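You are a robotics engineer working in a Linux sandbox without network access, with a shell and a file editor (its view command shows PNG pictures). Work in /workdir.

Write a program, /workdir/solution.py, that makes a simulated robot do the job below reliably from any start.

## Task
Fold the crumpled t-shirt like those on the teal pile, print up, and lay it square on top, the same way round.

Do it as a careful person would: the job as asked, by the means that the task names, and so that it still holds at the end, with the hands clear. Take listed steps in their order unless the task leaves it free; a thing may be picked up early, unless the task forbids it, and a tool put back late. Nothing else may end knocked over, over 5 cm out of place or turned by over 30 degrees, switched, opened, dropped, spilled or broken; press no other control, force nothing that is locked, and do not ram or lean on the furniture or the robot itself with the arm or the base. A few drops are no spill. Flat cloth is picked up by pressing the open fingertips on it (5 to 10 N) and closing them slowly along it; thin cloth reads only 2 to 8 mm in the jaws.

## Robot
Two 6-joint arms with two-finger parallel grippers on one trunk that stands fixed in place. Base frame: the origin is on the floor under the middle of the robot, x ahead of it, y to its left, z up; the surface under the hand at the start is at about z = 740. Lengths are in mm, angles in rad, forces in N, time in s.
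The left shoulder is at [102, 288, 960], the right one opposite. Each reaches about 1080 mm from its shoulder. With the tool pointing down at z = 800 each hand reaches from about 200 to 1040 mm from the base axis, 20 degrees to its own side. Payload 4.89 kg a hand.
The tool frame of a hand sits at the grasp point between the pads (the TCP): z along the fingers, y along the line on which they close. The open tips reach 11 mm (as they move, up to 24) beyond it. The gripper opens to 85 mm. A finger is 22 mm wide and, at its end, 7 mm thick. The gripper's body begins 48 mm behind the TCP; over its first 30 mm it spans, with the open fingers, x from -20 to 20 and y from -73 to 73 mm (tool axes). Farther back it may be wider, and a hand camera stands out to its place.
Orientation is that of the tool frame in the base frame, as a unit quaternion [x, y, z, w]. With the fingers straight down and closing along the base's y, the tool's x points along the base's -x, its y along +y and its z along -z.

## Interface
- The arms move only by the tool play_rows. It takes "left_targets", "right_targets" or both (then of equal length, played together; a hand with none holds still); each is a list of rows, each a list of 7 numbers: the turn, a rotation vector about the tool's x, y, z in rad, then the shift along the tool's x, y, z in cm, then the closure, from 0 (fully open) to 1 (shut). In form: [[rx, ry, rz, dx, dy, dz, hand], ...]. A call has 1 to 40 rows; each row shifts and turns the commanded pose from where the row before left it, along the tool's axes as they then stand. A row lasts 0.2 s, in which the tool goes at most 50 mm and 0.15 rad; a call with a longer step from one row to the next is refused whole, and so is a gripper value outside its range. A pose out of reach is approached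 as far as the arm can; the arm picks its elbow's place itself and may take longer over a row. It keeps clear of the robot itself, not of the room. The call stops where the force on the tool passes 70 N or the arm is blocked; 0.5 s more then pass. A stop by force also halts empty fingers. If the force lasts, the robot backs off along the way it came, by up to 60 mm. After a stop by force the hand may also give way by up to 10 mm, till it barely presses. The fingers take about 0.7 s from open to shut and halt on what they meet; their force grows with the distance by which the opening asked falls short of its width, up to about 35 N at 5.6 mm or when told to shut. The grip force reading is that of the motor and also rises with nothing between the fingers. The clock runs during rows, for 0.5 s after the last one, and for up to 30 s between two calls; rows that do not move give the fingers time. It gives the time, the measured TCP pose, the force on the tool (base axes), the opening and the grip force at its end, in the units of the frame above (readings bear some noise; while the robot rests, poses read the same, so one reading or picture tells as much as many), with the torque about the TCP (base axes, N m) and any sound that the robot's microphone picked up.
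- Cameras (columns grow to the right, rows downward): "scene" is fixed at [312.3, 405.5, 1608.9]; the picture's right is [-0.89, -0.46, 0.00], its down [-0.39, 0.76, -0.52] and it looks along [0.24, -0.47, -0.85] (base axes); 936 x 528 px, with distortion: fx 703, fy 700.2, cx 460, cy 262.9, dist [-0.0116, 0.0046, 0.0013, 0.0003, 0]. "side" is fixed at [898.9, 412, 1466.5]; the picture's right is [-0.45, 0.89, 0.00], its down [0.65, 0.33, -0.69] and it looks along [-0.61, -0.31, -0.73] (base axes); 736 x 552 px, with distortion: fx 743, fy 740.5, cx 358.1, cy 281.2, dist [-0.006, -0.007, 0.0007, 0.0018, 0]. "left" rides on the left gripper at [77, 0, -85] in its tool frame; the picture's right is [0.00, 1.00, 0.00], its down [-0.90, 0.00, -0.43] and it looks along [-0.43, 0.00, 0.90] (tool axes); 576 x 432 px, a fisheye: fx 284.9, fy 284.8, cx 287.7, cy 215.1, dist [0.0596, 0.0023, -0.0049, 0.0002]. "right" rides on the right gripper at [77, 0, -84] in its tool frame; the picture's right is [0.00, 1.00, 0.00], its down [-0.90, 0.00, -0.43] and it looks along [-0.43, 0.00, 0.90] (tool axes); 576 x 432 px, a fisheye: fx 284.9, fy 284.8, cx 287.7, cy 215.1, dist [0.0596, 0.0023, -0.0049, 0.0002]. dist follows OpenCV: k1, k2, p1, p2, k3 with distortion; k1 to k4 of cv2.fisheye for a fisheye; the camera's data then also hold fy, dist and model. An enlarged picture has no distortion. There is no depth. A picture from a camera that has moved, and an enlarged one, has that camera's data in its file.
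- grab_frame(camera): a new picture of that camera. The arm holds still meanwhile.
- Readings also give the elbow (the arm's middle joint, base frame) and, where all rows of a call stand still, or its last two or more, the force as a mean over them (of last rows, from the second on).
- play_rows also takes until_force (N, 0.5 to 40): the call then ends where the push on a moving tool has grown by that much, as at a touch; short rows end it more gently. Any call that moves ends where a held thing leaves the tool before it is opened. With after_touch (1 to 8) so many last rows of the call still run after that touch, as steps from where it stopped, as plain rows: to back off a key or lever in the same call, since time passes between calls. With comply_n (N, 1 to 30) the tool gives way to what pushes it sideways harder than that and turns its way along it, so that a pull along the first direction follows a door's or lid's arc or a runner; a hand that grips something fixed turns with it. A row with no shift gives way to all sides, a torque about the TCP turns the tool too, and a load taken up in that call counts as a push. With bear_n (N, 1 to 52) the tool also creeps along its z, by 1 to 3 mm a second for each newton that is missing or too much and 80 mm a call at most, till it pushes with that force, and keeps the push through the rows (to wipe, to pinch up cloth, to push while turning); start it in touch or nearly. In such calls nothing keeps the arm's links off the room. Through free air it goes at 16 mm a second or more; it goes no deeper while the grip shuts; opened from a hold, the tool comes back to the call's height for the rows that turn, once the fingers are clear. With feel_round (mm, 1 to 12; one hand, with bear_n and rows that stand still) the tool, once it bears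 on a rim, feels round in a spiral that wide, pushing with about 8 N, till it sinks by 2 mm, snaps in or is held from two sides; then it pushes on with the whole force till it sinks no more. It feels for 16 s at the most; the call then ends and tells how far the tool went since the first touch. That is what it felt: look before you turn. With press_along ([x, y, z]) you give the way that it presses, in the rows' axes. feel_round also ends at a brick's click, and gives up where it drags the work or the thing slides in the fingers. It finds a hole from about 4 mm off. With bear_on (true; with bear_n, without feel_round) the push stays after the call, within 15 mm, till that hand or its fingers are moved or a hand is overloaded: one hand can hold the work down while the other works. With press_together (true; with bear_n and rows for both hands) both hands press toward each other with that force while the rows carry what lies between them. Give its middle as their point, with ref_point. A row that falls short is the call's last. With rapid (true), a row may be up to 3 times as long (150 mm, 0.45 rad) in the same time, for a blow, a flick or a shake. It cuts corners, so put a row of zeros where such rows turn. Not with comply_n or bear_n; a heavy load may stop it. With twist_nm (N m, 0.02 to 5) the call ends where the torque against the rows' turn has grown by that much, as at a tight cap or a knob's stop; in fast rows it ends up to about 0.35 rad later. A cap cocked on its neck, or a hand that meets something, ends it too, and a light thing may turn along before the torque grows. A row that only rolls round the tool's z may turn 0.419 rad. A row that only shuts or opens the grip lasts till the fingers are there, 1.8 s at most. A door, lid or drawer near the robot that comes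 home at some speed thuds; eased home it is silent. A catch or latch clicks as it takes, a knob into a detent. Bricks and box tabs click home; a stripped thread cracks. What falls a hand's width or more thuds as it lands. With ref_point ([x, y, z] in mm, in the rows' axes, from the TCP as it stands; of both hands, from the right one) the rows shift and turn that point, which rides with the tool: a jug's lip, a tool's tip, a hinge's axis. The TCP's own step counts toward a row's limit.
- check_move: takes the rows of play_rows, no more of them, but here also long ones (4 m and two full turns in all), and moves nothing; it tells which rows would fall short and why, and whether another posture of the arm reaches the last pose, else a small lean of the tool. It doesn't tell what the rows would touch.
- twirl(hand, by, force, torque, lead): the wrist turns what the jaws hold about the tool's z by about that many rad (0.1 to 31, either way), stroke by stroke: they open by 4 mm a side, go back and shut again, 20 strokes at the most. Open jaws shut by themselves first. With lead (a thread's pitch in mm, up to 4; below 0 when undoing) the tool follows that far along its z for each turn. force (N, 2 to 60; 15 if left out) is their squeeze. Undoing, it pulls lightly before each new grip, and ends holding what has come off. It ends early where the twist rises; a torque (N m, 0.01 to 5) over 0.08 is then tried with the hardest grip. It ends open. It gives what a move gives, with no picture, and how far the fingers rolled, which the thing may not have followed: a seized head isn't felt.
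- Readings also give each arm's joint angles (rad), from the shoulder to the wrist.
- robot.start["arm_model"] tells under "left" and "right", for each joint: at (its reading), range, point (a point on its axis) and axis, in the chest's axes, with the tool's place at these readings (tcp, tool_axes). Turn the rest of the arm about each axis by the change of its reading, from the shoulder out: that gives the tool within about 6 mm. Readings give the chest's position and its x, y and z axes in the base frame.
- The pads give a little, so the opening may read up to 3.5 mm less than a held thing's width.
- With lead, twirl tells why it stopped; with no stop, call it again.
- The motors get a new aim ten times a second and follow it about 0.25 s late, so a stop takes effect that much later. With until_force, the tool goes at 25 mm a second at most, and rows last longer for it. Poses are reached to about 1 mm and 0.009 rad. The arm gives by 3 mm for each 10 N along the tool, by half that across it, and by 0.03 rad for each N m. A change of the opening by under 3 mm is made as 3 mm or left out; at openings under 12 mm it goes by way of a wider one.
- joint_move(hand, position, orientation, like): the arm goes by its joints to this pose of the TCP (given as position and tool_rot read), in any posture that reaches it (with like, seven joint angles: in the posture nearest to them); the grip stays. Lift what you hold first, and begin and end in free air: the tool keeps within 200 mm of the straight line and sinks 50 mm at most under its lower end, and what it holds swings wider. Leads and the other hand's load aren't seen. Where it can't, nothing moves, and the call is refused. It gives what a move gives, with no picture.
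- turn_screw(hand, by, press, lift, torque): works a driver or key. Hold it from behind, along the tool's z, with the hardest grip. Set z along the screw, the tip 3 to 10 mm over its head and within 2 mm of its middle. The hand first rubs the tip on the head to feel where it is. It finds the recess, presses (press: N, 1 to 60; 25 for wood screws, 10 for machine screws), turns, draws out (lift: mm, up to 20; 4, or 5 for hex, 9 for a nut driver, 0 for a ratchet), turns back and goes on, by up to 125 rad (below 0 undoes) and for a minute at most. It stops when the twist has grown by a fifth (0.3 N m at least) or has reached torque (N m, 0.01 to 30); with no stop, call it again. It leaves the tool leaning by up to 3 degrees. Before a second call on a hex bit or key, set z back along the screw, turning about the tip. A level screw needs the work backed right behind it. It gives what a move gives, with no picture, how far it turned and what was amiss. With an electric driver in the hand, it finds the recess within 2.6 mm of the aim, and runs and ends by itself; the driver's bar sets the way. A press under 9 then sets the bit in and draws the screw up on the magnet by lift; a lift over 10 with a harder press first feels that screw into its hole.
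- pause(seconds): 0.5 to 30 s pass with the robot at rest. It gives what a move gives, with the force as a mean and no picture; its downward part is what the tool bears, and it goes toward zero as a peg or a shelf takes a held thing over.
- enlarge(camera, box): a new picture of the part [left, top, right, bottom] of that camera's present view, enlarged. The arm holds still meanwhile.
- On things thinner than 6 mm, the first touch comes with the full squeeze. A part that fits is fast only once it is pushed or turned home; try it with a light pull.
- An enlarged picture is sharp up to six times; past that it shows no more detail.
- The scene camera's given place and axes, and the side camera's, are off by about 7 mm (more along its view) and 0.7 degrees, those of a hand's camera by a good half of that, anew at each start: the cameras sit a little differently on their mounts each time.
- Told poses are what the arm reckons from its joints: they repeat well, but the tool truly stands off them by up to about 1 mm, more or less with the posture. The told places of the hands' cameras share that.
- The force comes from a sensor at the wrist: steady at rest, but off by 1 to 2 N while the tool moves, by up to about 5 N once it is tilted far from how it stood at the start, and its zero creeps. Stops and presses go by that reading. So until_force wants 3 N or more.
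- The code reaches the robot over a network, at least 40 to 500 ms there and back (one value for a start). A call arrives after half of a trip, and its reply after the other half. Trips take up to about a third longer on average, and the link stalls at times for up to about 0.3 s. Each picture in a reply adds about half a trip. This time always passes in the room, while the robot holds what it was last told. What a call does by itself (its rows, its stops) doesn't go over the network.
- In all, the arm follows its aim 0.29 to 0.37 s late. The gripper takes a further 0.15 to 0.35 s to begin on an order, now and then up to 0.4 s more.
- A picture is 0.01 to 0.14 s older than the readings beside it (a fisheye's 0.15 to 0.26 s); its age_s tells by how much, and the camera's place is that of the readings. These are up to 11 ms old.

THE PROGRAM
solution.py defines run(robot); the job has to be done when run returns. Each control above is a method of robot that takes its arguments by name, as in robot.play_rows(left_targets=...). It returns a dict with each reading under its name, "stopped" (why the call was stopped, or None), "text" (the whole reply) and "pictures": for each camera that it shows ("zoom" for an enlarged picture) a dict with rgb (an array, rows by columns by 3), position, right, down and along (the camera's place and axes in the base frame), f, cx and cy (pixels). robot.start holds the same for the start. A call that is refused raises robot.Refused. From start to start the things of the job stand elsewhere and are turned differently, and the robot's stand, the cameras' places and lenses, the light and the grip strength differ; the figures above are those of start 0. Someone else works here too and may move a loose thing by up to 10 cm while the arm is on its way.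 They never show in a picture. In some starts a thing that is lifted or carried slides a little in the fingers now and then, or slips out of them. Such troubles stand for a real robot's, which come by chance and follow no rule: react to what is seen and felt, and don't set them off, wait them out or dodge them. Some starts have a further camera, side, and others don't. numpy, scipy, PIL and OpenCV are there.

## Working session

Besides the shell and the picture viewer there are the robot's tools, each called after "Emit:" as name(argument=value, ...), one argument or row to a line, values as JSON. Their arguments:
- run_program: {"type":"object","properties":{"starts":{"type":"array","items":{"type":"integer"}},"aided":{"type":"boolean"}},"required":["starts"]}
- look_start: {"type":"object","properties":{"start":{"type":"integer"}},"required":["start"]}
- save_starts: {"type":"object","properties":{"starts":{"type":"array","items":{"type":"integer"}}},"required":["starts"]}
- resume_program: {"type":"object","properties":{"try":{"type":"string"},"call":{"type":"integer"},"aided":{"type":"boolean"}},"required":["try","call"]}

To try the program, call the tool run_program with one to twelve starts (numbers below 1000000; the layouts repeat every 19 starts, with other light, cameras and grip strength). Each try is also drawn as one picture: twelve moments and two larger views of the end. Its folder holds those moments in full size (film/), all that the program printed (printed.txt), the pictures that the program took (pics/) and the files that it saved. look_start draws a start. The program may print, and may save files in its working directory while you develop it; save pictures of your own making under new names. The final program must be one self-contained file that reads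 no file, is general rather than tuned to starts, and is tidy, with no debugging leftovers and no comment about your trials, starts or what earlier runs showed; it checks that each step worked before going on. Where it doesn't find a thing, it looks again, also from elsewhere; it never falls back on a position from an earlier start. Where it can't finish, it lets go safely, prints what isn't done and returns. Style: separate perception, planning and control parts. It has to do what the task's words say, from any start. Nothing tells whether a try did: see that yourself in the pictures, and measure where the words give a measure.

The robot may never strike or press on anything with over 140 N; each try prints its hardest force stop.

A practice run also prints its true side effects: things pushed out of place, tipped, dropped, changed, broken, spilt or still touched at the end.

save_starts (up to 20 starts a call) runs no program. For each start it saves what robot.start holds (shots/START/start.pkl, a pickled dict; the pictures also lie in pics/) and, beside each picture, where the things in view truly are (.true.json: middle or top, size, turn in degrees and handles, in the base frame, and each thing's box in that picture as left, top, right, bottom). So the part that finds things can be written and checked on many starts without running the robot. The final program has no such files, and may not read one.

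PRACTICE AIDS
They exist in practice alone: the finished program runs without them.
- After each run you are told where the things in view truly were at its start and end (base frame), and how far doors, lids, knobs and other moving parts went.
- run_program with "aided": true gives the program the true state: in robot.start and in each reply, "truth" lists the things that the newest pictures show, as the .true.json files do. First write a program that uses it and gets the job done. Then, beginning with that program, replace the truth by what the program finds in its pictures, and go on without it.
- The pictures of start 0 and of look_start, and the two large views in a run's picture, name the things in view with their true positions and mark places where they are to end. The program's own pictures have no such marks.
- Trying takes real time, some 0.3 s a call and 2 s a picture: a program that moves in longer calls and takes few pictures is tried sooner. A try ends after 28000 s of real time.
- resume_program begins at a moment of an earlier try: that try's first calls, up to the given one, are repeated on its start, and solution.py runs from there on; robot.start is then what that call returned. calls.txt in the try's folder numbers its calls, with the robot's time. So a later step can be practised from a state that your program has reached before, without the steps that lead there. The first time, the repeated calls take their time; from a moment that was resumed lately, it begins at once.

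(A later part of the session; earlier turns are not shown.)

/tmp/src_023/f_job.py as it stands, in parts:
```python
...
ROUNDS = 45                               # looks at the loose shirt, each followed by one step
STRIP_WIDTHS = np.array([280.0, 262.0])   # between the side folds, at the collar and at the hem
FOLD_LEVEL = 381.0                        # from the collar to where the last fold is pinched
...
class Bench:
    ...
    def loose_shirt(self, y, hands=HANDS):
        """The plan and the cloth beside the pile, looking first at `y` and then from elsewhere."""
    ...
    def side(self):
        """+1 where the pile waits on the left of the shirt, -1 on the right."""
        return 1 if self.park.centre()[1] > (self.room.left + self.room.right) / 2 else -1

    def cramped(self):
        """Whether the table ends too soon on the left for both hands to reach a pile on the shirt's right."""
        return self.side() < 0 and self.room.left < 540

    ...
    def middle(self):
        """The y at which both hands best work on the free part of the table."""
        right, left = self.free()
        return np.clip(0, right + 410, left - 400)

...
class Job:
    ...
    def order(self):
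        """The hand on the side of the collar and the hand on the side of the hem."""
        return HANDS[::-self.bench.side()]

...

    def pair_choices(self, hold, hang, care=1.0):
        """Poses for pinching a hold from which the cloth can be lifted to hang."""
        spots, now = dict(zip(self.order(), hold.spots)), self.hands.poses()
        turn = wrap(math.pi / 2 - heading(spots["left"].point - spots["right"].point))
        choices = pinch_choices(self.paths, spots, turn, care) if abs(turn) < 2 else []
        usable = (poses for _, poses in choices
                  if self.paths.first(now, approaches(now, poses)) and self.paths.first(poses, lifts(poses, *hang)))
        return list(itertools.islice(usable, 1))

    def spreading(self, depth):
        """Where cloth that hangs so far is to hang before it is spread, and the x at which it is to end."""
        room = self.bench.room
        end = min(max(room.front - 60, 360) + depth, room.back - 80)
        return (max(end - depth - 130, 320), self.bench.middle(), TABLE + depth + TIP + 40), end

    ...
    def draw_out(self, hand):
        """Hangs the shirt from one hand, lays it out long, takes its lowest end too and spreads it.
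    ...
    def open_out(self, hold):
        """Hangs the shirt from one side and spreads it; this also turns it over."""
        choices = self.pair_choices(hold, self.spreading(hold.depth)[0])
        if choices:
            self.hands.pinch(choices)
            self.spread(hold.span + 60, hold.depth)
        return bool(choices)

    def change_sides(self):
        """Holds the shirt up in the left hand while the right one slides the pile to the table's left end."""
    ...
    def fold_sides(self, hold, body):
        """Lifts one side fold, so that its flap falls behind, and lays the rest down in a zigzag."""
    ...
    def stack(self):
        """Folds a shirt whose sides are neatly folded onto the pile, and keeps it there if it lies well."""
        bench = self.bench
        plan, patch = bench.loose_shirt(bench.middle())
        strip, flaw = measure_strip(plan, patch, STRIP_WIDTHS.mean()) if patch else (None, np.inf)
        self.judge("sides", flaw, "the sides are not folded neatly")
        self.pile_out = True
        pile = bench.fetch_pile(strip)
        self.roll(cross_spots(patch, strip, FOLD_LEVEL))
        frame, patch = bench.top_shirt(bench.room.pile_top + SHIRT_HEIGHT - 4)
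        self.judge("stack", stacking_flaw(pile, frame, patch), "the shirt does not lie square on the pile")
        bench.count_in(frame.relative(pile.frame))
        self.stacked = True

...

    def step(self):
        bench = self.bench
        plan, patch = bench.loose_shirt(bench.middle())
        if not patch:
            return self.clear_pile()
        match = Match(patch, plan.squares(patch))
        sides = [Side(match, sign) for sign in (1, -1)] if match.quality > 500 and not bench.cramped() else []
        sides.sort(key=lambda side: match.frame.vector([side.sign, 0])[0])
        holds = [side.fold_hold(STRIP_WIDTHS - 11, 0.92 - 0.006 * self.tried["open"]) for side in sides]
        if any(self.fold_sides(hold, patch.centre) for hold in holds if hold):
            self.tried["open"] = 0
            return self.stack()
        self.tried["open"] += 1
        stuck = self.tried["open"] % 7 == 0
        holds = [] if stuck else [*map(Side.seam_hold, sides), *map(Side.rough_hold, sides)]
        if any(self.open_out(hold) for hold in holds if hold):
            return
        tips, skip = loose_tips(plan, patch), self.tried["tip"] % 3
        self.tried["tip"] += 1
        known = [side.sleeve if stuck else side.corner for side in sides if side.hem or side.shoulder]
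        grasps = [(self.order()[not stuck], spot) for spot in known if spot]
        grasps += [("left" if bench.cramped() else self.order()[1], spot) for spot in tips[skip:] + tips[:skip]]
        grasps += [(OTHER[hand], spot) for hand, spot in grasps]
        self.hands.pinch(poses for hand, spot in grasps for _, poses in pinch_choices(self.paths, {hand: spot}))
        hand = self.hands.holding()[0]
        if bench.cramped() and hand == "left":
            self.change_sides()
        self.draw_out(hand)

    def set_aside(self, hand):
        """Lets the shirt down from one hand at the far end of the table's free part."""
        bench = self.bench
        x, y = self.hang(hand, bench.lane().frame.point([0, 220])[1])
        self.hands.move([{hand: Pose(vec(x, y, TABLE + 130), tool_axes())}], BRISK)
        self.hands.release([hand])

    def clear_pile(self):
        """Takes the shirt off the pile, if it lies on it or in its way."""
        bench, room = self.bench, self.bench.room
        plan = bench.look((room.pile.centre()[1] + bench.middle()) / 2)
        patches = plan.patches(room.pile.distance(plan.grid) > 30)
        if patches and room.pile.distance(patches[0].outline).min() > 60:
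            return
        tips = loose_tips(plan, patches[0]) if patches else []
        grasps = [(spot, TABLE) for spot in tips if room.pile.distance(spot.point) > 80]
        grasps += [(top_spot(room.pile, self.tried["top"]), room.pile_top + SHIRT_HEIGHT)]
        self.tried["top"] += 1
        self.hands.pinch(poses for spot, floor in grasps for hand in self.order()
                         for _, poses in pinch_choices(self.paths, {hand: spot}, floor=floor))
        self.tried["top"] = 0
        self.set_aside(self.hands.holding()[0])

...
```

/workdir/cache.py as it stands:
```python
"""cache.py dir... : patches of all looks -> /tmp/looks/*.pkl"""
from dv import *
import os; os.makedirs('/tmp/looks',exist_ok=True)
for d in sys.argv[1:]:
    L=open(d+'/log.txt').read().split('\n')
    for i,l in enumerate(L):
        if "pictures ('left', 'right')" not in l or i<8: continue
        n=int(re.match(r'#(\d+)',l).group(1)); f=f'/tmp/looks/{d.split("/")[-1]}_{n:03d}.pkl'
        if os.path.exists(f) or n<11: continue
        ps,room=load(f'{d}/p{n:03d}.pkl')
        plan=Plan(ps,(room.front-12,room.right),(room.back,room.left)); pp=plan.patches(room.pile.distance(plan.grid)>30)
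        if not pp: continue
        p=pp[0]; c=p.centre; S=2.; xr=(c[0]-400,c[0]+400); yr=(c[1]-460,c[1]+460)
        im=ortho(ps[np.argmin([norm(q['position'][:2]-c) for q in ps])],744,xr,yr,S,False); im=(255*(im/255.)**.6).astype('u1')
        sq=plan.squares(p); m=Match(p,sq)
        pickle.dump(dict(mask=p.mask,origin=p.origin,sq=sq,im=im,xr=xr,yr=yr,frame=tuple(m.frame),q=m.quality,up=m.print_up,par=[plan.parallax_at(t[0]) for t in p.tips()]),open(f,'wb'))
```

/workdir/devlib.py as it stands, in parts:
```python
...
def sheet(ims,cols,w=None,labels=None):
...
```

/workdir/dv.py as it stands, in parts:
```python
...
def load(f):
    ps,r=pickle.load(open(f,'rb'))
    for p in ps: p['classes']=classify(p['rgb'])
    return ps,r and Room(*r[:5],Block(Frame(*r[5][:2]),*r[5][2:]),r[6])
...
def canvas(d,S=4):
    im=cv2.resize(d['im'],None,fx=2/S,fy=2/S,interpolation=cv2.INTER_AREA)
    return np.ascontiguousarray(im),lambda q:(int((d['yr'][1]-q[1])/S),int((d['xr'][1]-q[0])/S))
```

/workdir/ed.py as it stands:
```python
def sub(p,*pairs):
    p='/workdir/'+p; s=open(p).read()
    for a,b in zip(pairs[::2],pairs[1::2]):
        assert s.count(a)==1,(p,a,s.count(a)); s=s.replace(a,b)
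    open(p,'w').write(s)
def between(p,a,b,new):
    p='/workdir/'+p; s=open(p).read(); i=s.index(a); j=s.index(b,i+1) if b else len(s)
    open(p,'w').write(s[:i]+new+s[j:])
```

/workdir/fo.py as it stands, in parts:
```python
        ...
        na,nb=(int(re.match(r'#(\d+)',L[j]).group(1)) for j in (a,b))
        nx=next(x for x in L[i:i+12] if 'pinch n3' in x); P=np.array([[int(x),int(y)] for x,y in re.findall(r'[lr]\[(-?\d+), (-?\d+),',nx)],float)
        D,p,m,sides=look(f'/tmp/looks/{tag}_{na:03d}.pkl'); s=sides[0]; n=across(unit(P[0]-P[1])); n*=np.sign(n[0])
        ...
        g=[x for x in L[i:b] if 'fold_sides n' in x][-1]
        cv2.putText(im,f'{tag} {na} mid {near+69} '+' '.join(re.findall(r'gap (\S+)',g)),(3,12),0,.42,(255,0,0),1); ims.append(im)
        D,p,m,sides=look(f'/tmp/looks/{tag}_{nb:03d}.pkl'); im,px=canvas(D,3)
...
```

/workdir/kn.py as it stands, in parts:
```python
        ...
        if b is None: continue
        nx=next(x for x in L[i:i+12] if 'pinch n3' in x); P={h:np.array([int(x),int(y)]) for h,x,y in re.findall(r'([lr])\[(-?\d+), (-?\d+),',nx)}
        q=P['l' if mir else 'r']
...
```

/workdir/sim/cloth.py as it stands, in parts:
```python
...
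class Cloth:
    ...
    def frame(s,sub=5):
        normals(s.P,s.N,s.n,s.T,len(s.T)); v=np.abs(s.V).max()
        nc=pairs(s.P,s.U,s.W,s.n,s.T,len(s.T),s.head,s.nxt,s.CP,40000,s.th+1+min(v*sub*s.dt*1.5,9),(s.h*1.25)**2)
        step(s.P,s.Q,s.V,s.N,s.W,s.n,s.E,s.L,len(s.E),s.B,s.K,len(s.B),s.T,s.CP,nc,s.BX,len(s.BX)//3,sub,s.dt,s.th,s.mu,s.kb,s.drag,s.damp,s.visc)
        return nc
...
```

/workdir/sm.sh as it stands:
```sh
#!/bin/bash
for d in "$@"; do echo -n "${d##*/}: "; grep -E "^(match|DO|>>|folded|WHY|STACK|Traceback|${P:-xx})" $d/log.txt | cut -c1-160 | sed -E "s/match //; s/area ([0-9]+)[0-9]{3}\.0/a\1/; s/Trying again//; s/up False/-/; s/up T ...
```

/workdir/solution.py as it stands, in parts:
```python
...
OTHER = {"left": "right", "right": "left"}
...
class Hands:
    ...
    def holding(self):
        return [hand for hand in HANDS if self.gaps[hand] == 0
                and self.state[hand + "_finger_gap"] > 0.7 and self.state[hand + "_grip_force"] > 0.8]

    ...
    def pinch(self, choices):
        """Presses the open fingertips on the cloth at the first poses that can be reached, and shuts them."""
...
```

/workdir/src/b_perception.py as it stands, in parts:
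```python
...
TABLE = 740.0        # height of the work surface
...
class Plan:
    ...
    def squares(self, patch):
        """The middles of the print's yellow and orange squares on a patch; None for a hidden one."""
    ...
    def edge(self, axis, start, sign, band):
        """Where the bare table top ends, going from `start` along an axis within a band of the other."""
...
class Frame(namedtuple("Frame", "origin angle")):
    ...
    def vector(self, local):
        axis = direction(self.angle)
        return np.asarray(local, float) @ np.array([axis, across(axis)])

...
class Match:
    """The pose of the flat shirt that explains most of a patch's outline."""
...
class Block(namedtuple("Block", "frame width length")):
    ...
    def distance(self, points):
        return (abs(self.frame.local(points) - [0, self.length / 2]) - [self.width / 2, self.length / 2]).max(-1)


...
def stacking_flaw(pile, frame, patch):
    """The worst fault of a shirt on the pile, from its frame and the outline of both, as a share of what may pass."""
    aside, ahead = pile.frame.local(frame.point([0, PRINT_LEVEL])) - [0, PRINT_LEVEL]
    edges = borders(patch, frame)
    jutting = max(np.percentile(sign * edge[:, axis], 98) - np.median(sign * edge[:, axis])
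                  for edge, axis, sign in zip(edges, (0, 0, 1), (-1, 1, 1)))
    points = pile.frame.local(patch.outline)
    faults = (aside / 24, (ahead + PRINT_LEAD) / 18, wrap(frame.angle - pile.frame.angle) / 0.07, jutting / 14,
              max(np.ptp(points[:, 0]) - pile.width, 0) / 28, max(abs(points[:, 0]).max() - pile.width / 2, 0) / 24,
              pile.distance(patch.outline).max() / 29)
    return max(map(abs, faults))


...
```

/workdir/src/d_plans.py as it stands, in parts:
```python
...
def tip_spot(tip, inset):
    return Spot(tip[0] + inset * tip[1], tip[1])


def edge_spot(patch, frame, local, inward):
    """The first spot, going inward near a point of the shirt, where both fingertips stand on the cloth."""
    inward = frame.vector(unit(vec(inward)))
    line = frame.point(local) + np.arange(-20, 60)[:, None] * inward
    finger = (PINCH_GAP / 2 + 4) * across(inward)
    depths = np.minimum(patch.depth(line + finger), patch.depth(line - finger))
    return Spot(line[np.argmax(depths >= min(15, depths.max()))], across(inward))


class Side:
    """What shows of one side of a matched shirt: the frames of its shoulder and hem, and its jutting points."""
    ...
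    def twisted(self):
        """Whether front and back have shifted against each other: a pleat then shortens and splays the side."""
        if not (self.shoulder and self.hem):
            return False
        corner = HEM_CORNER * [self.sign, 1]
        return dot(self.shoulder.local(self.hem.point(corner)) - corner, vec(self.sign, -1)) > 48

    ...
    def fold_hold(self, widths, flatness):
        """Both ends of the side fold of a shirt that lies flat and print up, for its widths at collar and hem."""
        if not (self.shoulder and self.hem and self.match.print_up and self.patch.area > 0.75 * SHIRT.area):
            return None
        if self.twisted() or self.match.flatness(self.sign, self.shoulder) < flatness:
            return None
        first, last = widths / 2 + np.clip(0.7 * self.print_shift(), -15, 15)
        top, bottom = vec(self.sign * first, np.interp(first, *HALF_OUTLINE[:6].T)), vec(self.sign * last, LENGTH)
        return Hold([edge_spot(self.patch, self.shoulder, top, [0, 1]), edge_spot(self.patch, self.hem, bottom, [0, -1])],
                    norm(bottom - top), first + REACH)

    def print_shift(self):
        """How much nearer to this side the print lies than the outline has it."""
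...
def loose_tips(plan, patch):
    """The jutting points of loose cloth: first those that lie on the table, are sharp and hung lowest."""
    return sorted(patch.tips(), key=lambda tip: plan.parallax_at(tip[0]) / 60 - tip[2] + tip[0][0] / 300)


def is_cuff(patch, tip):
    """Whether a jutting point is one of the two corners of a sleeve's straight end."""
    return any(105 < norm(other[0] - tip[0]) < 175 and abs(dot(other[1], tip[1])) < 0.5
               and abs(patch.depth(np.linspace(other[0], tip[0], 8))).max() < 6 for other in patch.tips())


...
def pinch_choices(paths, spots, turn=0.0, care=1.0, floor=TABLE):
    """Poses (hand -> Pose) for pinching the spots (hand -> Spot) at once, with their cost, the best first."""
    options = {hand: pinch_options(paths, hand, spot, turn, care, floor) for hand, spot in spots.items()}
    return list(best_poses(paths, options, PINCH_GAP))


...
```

View /workdir/v/a.png

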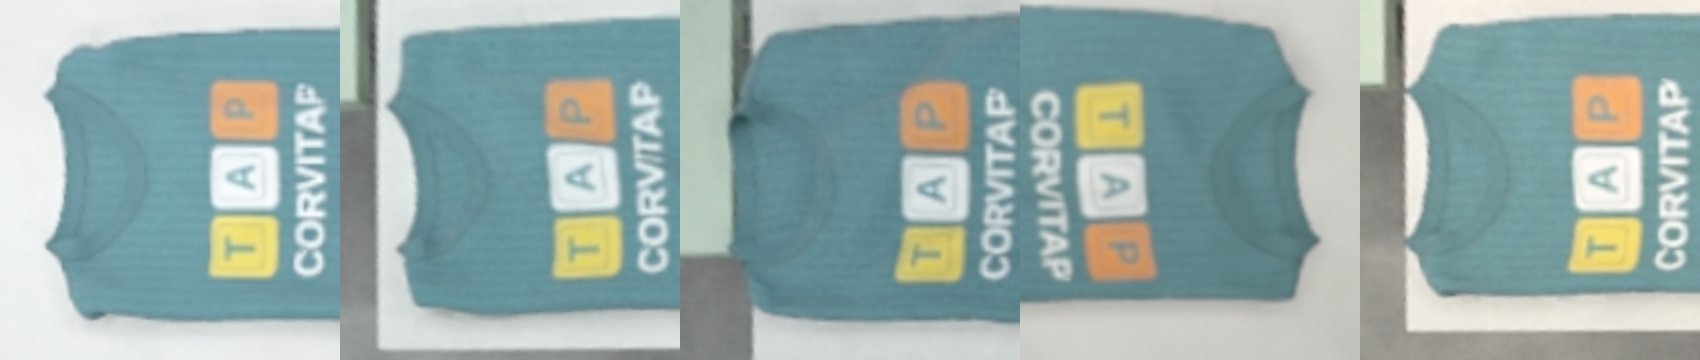

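```bash
cd /workdir; export OMP_NUM_THREADS=1; python3 - <<'EOF'
from ed import *
between('src/f_job.py','    def step(self):','    def set_aside(','''    def step(self):
        bench = self.bench
        plan, patch = bench.loose_shirt(bench.middle())
        if not patch:
            return self.clear_pile()
        self.tried["look"] += 1
        match = Match(patch, plan.squares(patch))
        sides = [Side(match, sign) for sign in (1, -1)] if match.quality > 500 and not bench.cramped() else []
        sides.sort(key=lambda side: match.frame.vector([side.sign, 0])[0])
        holds = [side.fold_hold(STRIP_WIDTHS - 7, 0.86 - 0.003 * self.tried["look"]) for side in sides]
        if any(self.fold_sides(hold, patch.centre) for hold in holds if hold):
            return self.stack()
        self.tried["open"] += 1
        if self.tried["open"] <= OPENINGS and not any(side.twisted() for side in sides[:1]):
            if any(self.open_out(hold) for hold in map(Side.seam_hold, sides) if hold):
                self.tried["tip"] = 0
                return
        self.tried["open"] = 0
        hand = self.take_tip(plan, patch, sides)
        if bench.cramped() and hand == "left":
            self.change_sides()
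        self.draw_out(hand)

    def take_tip(self, plan, patch, sides):
        """Pinches an end of the shirt, if it can with the hand on whose side that end belongs; gives the hand."""
        collar, hem = self.order()
        grasps = [(collar, tip) for tip in [side.cuff for side in sides] + [side.neck for side in sides] if tip]
        grasps += [(collar if is_cuff(patch, tip) else hem, tip) for tip in loose_tips(plan, patch)]
        if self.bench.cramped():
            grasps = [("left", tip) for _, tip in grasps]
        skip = max(self.tried["tip"] - 1, 0) % 3
        self.tried["tip"] += 1
        grasps = grasps[skip:] + grasps[:skip]
        grasps += [(OTHER[hand], tip) for hand, tip in grasps]
        self.hands.pinch(poses for hand, tip in grasps
                         for _, poses in pinch_choices(self.paths, {hand: on_table(tip_spot(tip, 14), self.bench.room)}))
        return self.hands.holding()[0]

''')
sub('src/f_job.py','STRIP_WIDTHS = np','OPENINGS = 4                              # in a row, before the shirt is drawn out anew\nSTRIP_WIDTHS = np',
'''        grasps = [(spot, TABLE) for spot in tips if room.pile.distance(spot.point) > 80]''',
'''        grasps = [(on_table(tip_spot(tip, 22), room), TABLE) for tip in tips if room.pile.distance(tip[0]) > 100]''',
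'def pair_choices(self, hold, hang, care=1.0):','def pair_choices(self, hold, hang, care):',
'self.pair_choices(hold, self.spreading(hold.depth)[0])','self.pair_choices(hold, self.spreading(hold.depth)[0], care=2.5)',
'stacking_flaw(pile, frame, patch), "the shirt does not','stacking_flaw(pile, frame, patch), "the shirt does not')
sub('src/d_plans.py','np.clip(0.7 * self.print_shift(), -15, 15)','np.clip(0.6 * self.print_shift(), -14, 14)',
'def edge_spot(','''def on_table(spot, room):
    """The nearest spot at which no fingertip goes over the table's edge."""
    return spot._replace(point=np.clip(spot.point, [room.front + 36, room.right], [room.back, room.left - 36]))


def edge_spot(''')
sub('src/b_perception.py','faults = (aside / 24,','faults = (aside / 30,')
EOF
grep -n "tip_spot\|\.corner\|\.sleeve\|rough_hold" src/*.py hx/base.py | cut -c1-150; cat > hx/cap.py <<'EOF'
CAP,REAL=420,3900
EOF
python3 mk.py cap; timeout 500 python3 loc.py solution.py t 0 2>&1 | tail -5; W=600 ./sm.sh loc/t*0* 2>/dev/null | tail -3
```

```text
src/d_plans.py:16:def tip_spot(tip, inset):
src/d_plans.py:41:        self.corner = self.tip_near(self.hem or match.frame, HEM_CORNER, 40 if self.hem else 130)
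src/d_plans.py:69:        bottom = self.shoulder and (self.seam_spot() or self.corner and tip_spot(self.corner, 28))
src/d_plans.py:119:    return tip_spot((end, unit(patch.points[norm(patch.points - end) < 50].mean(0) - end)), 22)
src/f_job.py:400:                         for _, poses in pinch_choices(self.paths, {hand: on_table(tip_spot(tip, 14), self.bench.room)}))
src/f_job.py:418:        grasps = [(on_table(tip_spot(tip, 22), room), TABLE) for tip in tips if room.pile.distance(tip[0]) > 100]
0:0 real 212 sim 990 active 608 open 0.79  [] 
t_start0_0: 231 - a54 [] [c, ];draw_out;1027 UP a172 [0.79] [shc, ];open_out;919 - a270 [] [sc, c];open_out;1429 UP a286 [] [sc, hc];open_out;955 - a272 [0.59] [shc, c];open_out;1412 UP a285 [] [sc, hc];draw_out;1210 - a213 [] [sc, s];open_out;1524 UP a282 [] [sc, hc];open_out;982 - a258 [0.74] [shc, c];open_out;1442 UP a278 [0.66] [shc, c];open_out;976 - a274 [0.59] [shc, hc];draw_out;874 - a193 [] [sc, s];open_out;867 - a258 [] [sc, hc];open_out;1463 UP a276 [] [sc, c];open_out;857 - a244 [0.62] [shc, hc];open_out;1462 UP a278 [] [s, c];draw_out;1162 - a225 [] [sc, s];open_out;1173 UP a241 [] [s, hc];op
```

Emit:
run_program(
  starts=[40,46,50,52,54],
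  aided=true,
)

```text
start 40: the program ran to its end; ended at 732 s after 301 calls; force stops 0; side effects: none; picture: runs/026_start40/film.png
truly, at the start (base frame, mm): teal t-shirt middle [582.0, 185.0, 781.0], its own corners (two of the hem, then the upper outer ends) [[457.0, 255.0, 742.0], [586.0, 203.0, 741.0], [483.0, 127.0, 743.0], [529.0, 276.0, 741.0]], the middle of its top edge [718.0, 149.0, 749.0], 13% lying open
truly, at the end (base frame, mm): teal t-shirt middle [479.0, -329.0, 790.0], its own corners (two of the hem, then the upper outer ends) [[605.0, -247.0, 786.0], [604.0, -364.0, 788.0], [545.0, -270.0, 786.0], [555.0, -375.0, 793.0]], the middle of its top edge [671.0, -354.0, 781.0], 32% lying open; folded teal t-shirt middle [496.0, -317.0, 769.0], turned -90.0 degrees; folded teal t-shirt middle [511.0, -318.0, 749.0], turned -90.0 degrees

start 46: the program ran to its end; ended at 657 s after 305 calls; force stops 0; side effects: none; picture: runs/026_start46/film.png
truly, at the start (base frame, mm): teal t-shirt middle [764.0, 43.0, 781.0], its own corners (two of the hem, then the upper outer ends) [[657.0, 137.0, 742.0], [772.0, 59.0, 741.0], [655.0, 6.0, 743.0], [732.0, 143.0, 741.0]], the middle of its top edge [889.0, -21.0, 749.0], 13% lying open
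truly, at the end (base frame, mm): teal t-shirt middle [669.0, -488.0, 789.0], its own corners (two of the hem, then the upper outer ends) [[788.0, -368.0, 789.0], [801.0, -560.0, 787.0], [747.0, -438.0, 784.0], [750.0, -534.0, 798.0]], the middle of its top edge [855.0, -513.0, 781.0], 31% lying open; folded teal t-shirt middle [701.0, -475.0, 769.0], turned -90.0 degrees; folded teal t-shirt middle [714.0, -475.0, 749.0], turned -90.0 degrees
Trying again: the left hand has no cloth.

start 50: the program ran to its end; ended at 227 s after 120 calls; force stops 0; side effects: none; picture: runs/026_start50/film.png
truly, at the start (base frame, mm): teal t-shirt middle [535.0, -89.0, 781.0], its own corners (two of the hem, then the upper outer ends) [[395.0, -59.0, 742.0], [533.0, -71.0, 741.0], [457.0, -174.0, 743.0], [458.0, -17.0, 741.0]], the middle of its top edge [675.0, -84.0, 749.0], 13% lying open
truly, at the end (base frame, mm): teal t-shirt middle [430.0, -626.0, 790.0], its own corners (two of the hem, then the upper outer ends) [[533.0, -559.0, 785.0], [527.0, -676.0, 788.0], [517.0, -595.0, 789.0], [514.0, -669.0, 795.0]], the middle of its top edge [637.0, -621.0, 780.0], 32% lying open; folded teal t-shirt middle [449.0, -628.0, 769.0], turned -90.0 degrees; folded teal t-shirt middle [464.0, -626.0, 749.0], turned -90.0 degrees

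start 52: the program ran to its end; ended at 854 s after 383 calls; force stops 0; side effects: none; picture: runs/026_start52/film.png
truly, at the start (base frame, mm): teal t-shirt middle [559.0, -394.0, 781.0], its own corners (two of the hem, then the upper outer ends) [[430.0, -334.0, 742.0], [562.0, -375.0, 741.0], [465.0, -460.0, 743.0], [500.0, -307.0, 741.0]], the middle of its top edge [697.0, -419.0, 749.0], 13% lying open
truly, at the end (base frame, mm): teal t-shirt middle [545.0, -931.0, 792.0], its own corners (two of the hem, then the upper outer ends) [[665.0, -871.0, 788.0], [645.0, -1021.0, 789.0], [633.0, -903.0, 807.0], [593.0, -970.0, 784.0]], the middle of its top edge [738.0, -903.0, 779.0], 31% lying open; folded teal t-shirt middle [551.0, -931.0, 769.0], turned -90.0 degrees; folded teal t-shirt middle [568.0, -926.0, 749.0], turned -91.0 degrees

start 54: the program ran to its end; ended at 1788 s after 835 calls; force stops 0; side effects: none; picture: runs/026_start54/film.png
truly, at the start (base frame, mm): teal t-shirt middle [783.0, -172.0, 781.0], its own corners (two of the hem, then the upper outer ends) [[643.0, -147.0, 742.0], [781.0, -154.0, 741.0], [708.0, -260.0, 743.0], [704.0, -103.0, 741.0]], the middle of its top edge [923.0, -162.0, 749.0], 13% lying open; folded teal t-shirt middle [702.0, -674.0, 769.0], turned -89.0 degrees; folded teal t-shirt middle [719.0, -669.0, 749.0], turned -91.0 degrees
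truly, at the end (base frame, mm): teal t-shirt middle [687.0, -659.0, 791.0], its own corners (two of the hem, then the upper outer ends) [[800.0, -622.0, 788.0], [812.0, -732.0, 787.0], [766.0, -603.0, 797.0], [752.0, -710.0, 784.0]], the middle of its top edge [883.0, -627.0, 781.0], 30% lying open; folded teal t-shirt middle [709.0, -668.0, 769.0], turned -89.0 degrees; folded teal t-shirt middle [723.0, -670.0, 749.0], turned -91.0 degrees
Trying again: the shirt does not lie square on the pile.
Trying again: the right hand has no cloth.
Trying again: list index out of range.
Trying again: the shirt does not lie square on the pile.
Trying again: the shirt's free end is not in view.
```

```bash
cd /workdir; tail -5 solution.py; ls runs/026_start50 | head; for s in 40 46 50 52 54; do tail -1 runs/026_start$s/log.txt | cut -c1-100; grep -o "real [0-9]* clk [0-9.]*" runs/026_start$s/log.txt | tail -1; done; W=3000 ./sm.sh runs/026*
```

```text
    except Trouble as t: say('WHY',_who(),dict(Counter(_why))); raise
Hands.begin=begin


CAP,REAL=420,3900
calls.txt
film
film.png
log.txt
p003.pkl
p006.pkl
p008.pkl
p010.pkl
p013.pkl
p020.pkl
STACK 0.74 print [-22. -15.] -0.1 box [-154. -196.] [144. 185.] W 297 pile [286. 356.] jut [1, 6, 1]
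real 4388 clk 730.9
STACK 0.92 print [-28.  -6.] -1.0 box [-164. -184.] [146. 196.] W 309 pile [284. 355.] jut [3, 5, 1]
real 4062 clk 656.4
STACK 0.65 print [ 12. -21.] 2.2 box [-146. -197.] [152. 193.] W 299 pile [282. 356.] jut [4, 5, 6]
real 1184 clk 227.2
STACK 0.78 print [ 11. -21.] 0.1 box [-140. -200.] [151. 182.] W 291 pile [280. 356.] jut [1, 1, 2]
real 5661 clk 854.3
STACK 0.87 print [13. -4.] 1.4 box [-137. -192.] [155. 197.] W 292 pile [285. 355.] jut [1, 3, 2]
real 10996 clk 1788.0
026_start40: 242 - a41 [] [hc, ];draw_out;427 - a116 [] [, c];draw_out;1090 - a220 [] [, sc];open_out;draw_out;1269 - a242 [] [hc, hc];draw_out;1216 - a239 [] [hc, hc];draw_out;933 - a203 [] [sc, s];open_out;904 UP a212 [] [s, c];draw_out;991 - a207 [] [sc, s];open_out;833 UP a201 [] [s, c];draw_out;554 - a184 [] [s, s];open_out;555 UP a126 [] [s, ];draw_out;770 - a175 [0.71] [shc, ];open_out;891 - a266 [] [sc, hc];open_out;1369 UP a286 [0.78] [shc, hc];open_out;1618 - a307 [0.97] [shc, hc];open_out;1531 UP a296 [0.91] [shc, hc];fold_sides;folded [534. 406.] 181.2 w 265 W 274 l 687 off -11 skew -1.8 box 0.94 flaw 0.47;slide;turn;roll;STACK 0.74 print [-22. -15.] -0.1 box [-156. -197.] [145. 187.] W 301 pile [286. 356.] jut [5, 10, 2];turn;slide;STACK 0.74 print [-22. -15.] -0.1 box [-154. -196.] [144. 185.] W 297 pile [286. 356.] jut [1, 6, 1];

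026_start46: 293 - a42 [] [, hc];draw_out;997 - a179 [0.89] [shc, c];open_out;1188 UP a279 [0.57] [shc, hc];open_out;937 - a287 [0.7] [shc, hc];open_out;1239 UP a286 [0.65] [shc, hc];draw_out;565 - a188 [] [sc, s];open_out;888 UP a174 [] [s, hc];draw_out;>> : the left hand has no cloth.;set_aside;314 - a55 [] [, h];draw_out;1480 UP a196 [] [s, sc];open_out;draw_out;732 - a199 [0.78] [shc, c];open_out;1012 UP a271 [0.57] [shc, hc];draw_out;522 UP a165 [] [hc, ];draw_out;927 - a236 [] [sc, hc];open_out;955 UP a275 [0.6] [shc, c];open_out;1171 - a293 [0.77] [shc, hc];open_out;1508 UP a295 [0.93] [shc, hc];fold_sides;folded [623. 338.] 180.9 w 271 W 288 l 687 off -9 skew -3.4 box 0.9 flaw 0.79;slide;turn;roll;STACK 0.92 print [-28. -6.] -1.0 box [-164. -183.] [145. 197.] W 309 pile [284. 355.] jut [3, 4, 1];turn;slide;STACK 0.92 print [-28. -6.] -1.0 box [-164. -184.] [146. 196.] W 309 pile [284. 355.] jut [3, 5, 1];

026_start50: 207 - a40 [] [hc, ];draw_out;1093 UP a174 [] [sc, ];open_out;1253 - a272 [0.98] [shc, hc];open_out;1535 UP a288 [0.99] [shc, hc];fold_sides;folded [524. 224.] -178.8 w 274 W 285 l 677 off 9 skew 2.0 box 0.93 flaw 0.51;slide;turn;roll;STACK 0.92 print [ 12. -21.] 2.2 box [-144. -205.] [155. 188.] W 299 pile [282. 356.] jut [3, 3, 7];turn;slide;STACK 0.65 print [ 12. -21.] 2.2 box [-146. -197.] [152. 193.] W 299 pile [282. 356.] jut [4, 5, 6];

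026_start52: 222 - a41 [] [, ];change_sides;slide;draw_out;424 - a181 [] [c, c];draw_out;997 - a230 [] [hc, hc];draw_out;652 - a159 [] [hc, c];draw_out;893 - a201 [] [sc, s];open_out;draw_out;1246 - a248 [] [hc, hc];draw_out;850 - a195 [] [s, sc];open_out;886 UP a227 [] [c, s];draw_out;1679 UP a262 [] [hc, hc];draw_out;869 - a203 [] [s, sc];open_out;913 UP a237 [] [hc, s];open_out;840 - a228 [] [, sc];open_out;1020 UP a261 [0.7] [hc, shc];open_out;942 - a268 [0.79] [hc, shc];draw_out;955 - a205 [] [s, sc];open_out;687 - a208 [] [c, s];draw_out;590 - a177 [] [s, s];draw_out;1343 - a234 [] [s, sc];open_out;1460 UP a278 [0.96] [hc, shc];fold_sides;folded [ 536. -421.] -1.0 w 262 W 277 l 682 off 8 skew 1.0 box 0.9 flaw 0.71;slide;turn;roll;STACK 0.93 print [ 11. -21.] 0.1 box [-154. -205.] [144. 190.] W 298 pile [280. 356.] jut [5, 3, 7];turn;slide;STACK 0.78 print [ 11. -21.] 0.1 box [-140. -200.] [151. 182.] W 291 pile [280. 356.] jut [1, 1, 2];

026_start54: 252 - a41 [] [, ];change_sides;slide;draw_out;615 - a114 [] [c, hc];draw_out;1004 UP a197 [] [s, sc];open_out;1097 - a270 [0.89] [hc, shc];open_out;1636 UP a284 [0.98] [hc, shc];fold_sides;folded [ 623. -394.] -1.4 w 264 W 274 l 679 off 0 skew 1.4 box 0.94 flaw 0.42;slide;turn;roll;STACK 1.09 print [11. -0.] 2.6 box [-142. -196.] [162. 202.] W 304 pile [285. 355.] jut [7, 5, 5];>> : the shirt does not lie square on the pile.;clear;set_aside;turn;slide;283 - a41 [] [, ];draw_out;575 - a148 [] [hc, c];draw_out;1047 - a210 [] [sc, s];open_out;draw_out;1227 UP a206 [] [s, sc];open_out;681 - a237 [] [hc, s];open_out;1120 UP a239 [] [, s];open_out;924 - a242 [] [, sc];open_out;1037 UP a273 [0.56] [hc, shc];draw_out;538 UP a189 [] [s, sc];open_out;942 - a268 [0.72] [hc, shc];draw_out;1193 UP a203 [] [s, sc];open_out;718 - a199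 [] [c, s];draw_out;>> : the right hand has no cloth.;set_aside;394 - a61 [] [, ];draw_out;1058 - a230 [] [sc, s];open_out;draw_out;912 - a238 [] [hc, hc];draw_out;1110 UP a208 [] [sc, s];open_out;draw_out;1119 - a235 [] [hc, hc];>> : list index out of range.;1064 - a235 [] [hc, hc];draw_out;702 - a129 [] [hc, c];draw_out;1570 UP a224 [] [s, sc];open_out;1184 - a272 [0.88] [hc, shc];open_out;1713 UP a290 [0.89] [hc, shc];fold_sides;folded [ 626. -394.] -2.1 w 264 W 276 l 693 off 4 skew 2.1 box 0.92 flaw 0.6;slide;turn;roll;STACK 1.51 print [7. 7.] -0.2 box [-155. -172.] [147. 203.] W 301 pile [285. 355.] jut [7, 5, 3];>> : the shirt does not lie square on the pile.;clear;set_aside;turn;slide;400 UP a37 [] [, ];draw_out;>> : the shirts free end is not in view.;set_aside;262 - a41 [] [, h];draw_out;706 - a172 [] [hc, hc];draw_out;462 - a127 [] [c, c];draw_out;498 - a170 [] [sc, s];draw_out;722 - a145 [] [hc, hc];draw_out;481 - a177 [] [, c];draw_out;459 - a177 [] [s, sc];draw_out;1135 - a236 [] [hc, hc];draw_out;1525 UP a210 [] [s, sc];open_out;869 - a251 [0.66] [hc, shc];open_out;1579 UP a290 [0.95] [hc, shc];fold_sides;folded [ 623. -399.] -1.2 w 259 W 268 l 680 off 4 skew 1.2 box 0.94 flaw 0.7;slide;turn;roll;STACK 0.87 print [13. -4.] 1.4 box [-144. -194.] [155. 198.] W 299 pile [285. 355.] jut [3, 3, 2];turn;slide;STACK 0.87 print [13. -4.] 1.4 box [-137. -192.] [155. 197.] W 292 pile [285. 355.] jut [1, 3, 2];
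```

```bash
cd /workdir; export OMP_NUM_THREADS=1; cp -r src /tmp/src_026; python3 cache.py runs/026* ; cat > sv.py <<'EOF'
"""sv.py dir[:from:to]... : cached looks with the pinches that followed"""
from dv import *
import os
ims=[]; S=float(os.environ.get('S',4)); C=int(os.environ.get('C',8))
for d in sys.argv[1:]:
    d,*rg=d.split(':'); L=open(d+'/log.txt').read().split('\n'); tag=d.split('/')[-1]
    for i,l in enumerate(L):
        if "pictures ('left', 'right')" not in l: continue
        n=int(re.match(r'#(\d+)',l).group(1)); f=f'/tmp/looks/{tag}_{n:03d}.pkl'
        if not os.path.exists(f) or rg and not int(rg[0])<=n<=int(rg[1]): continue
        im,px=canvas(pickle.load(open(f,'rb')),S)
        j=next((k for k in range(i+1,len(L)) if "pictures ('left'," in L[k]),len(L)); pn=[x for x in L[i:j] if 'pinch n3' in x]
        for h,*q in re.findall(r'([lr])\[(-?\d+), (-?\d+),',pn[0] if pn else ''): cv2.circle(im,px([int(v) for v in q]),3,(255,0,255) if h=='r' else (0,255,255),-1)
        cv2.putText(im,f'{tag[9:]} {n} '+' '.join(g for x in pn[:3] for g in re.findall(r'gap (\S+)',x)),(3,12),0,.42,(255,0,0),1); ims.append(im[:int(.94*len(im))])
cv2.imwrite('v/a.png',sheet(ims,min(C,len(ims))))
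EOF
python3 sv.py runs/026_start40 runs/026_start46
```

```text
(no output)
```

View /workdir/v/a.png

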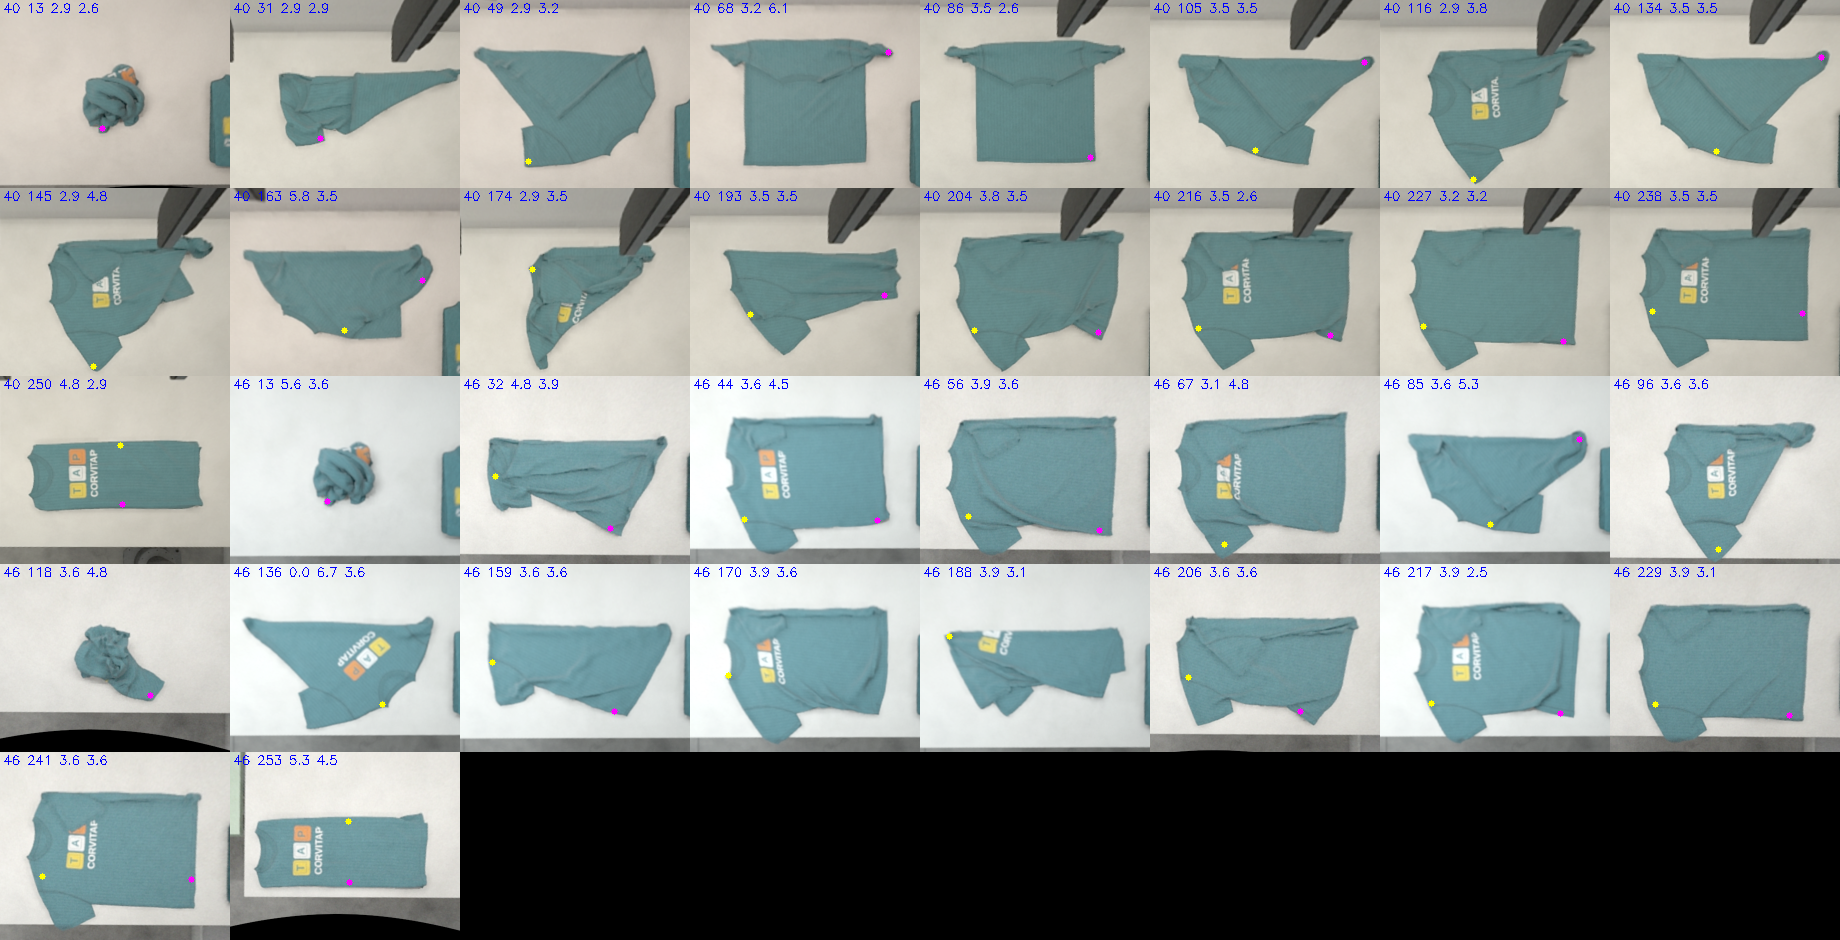

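```bash
cd /workdir; export OMP_NUM_THREADS=1; S=4.4 C=9 python3 sv.py runs/026_start52 runs/026_start54
```

```text
(no output)
```

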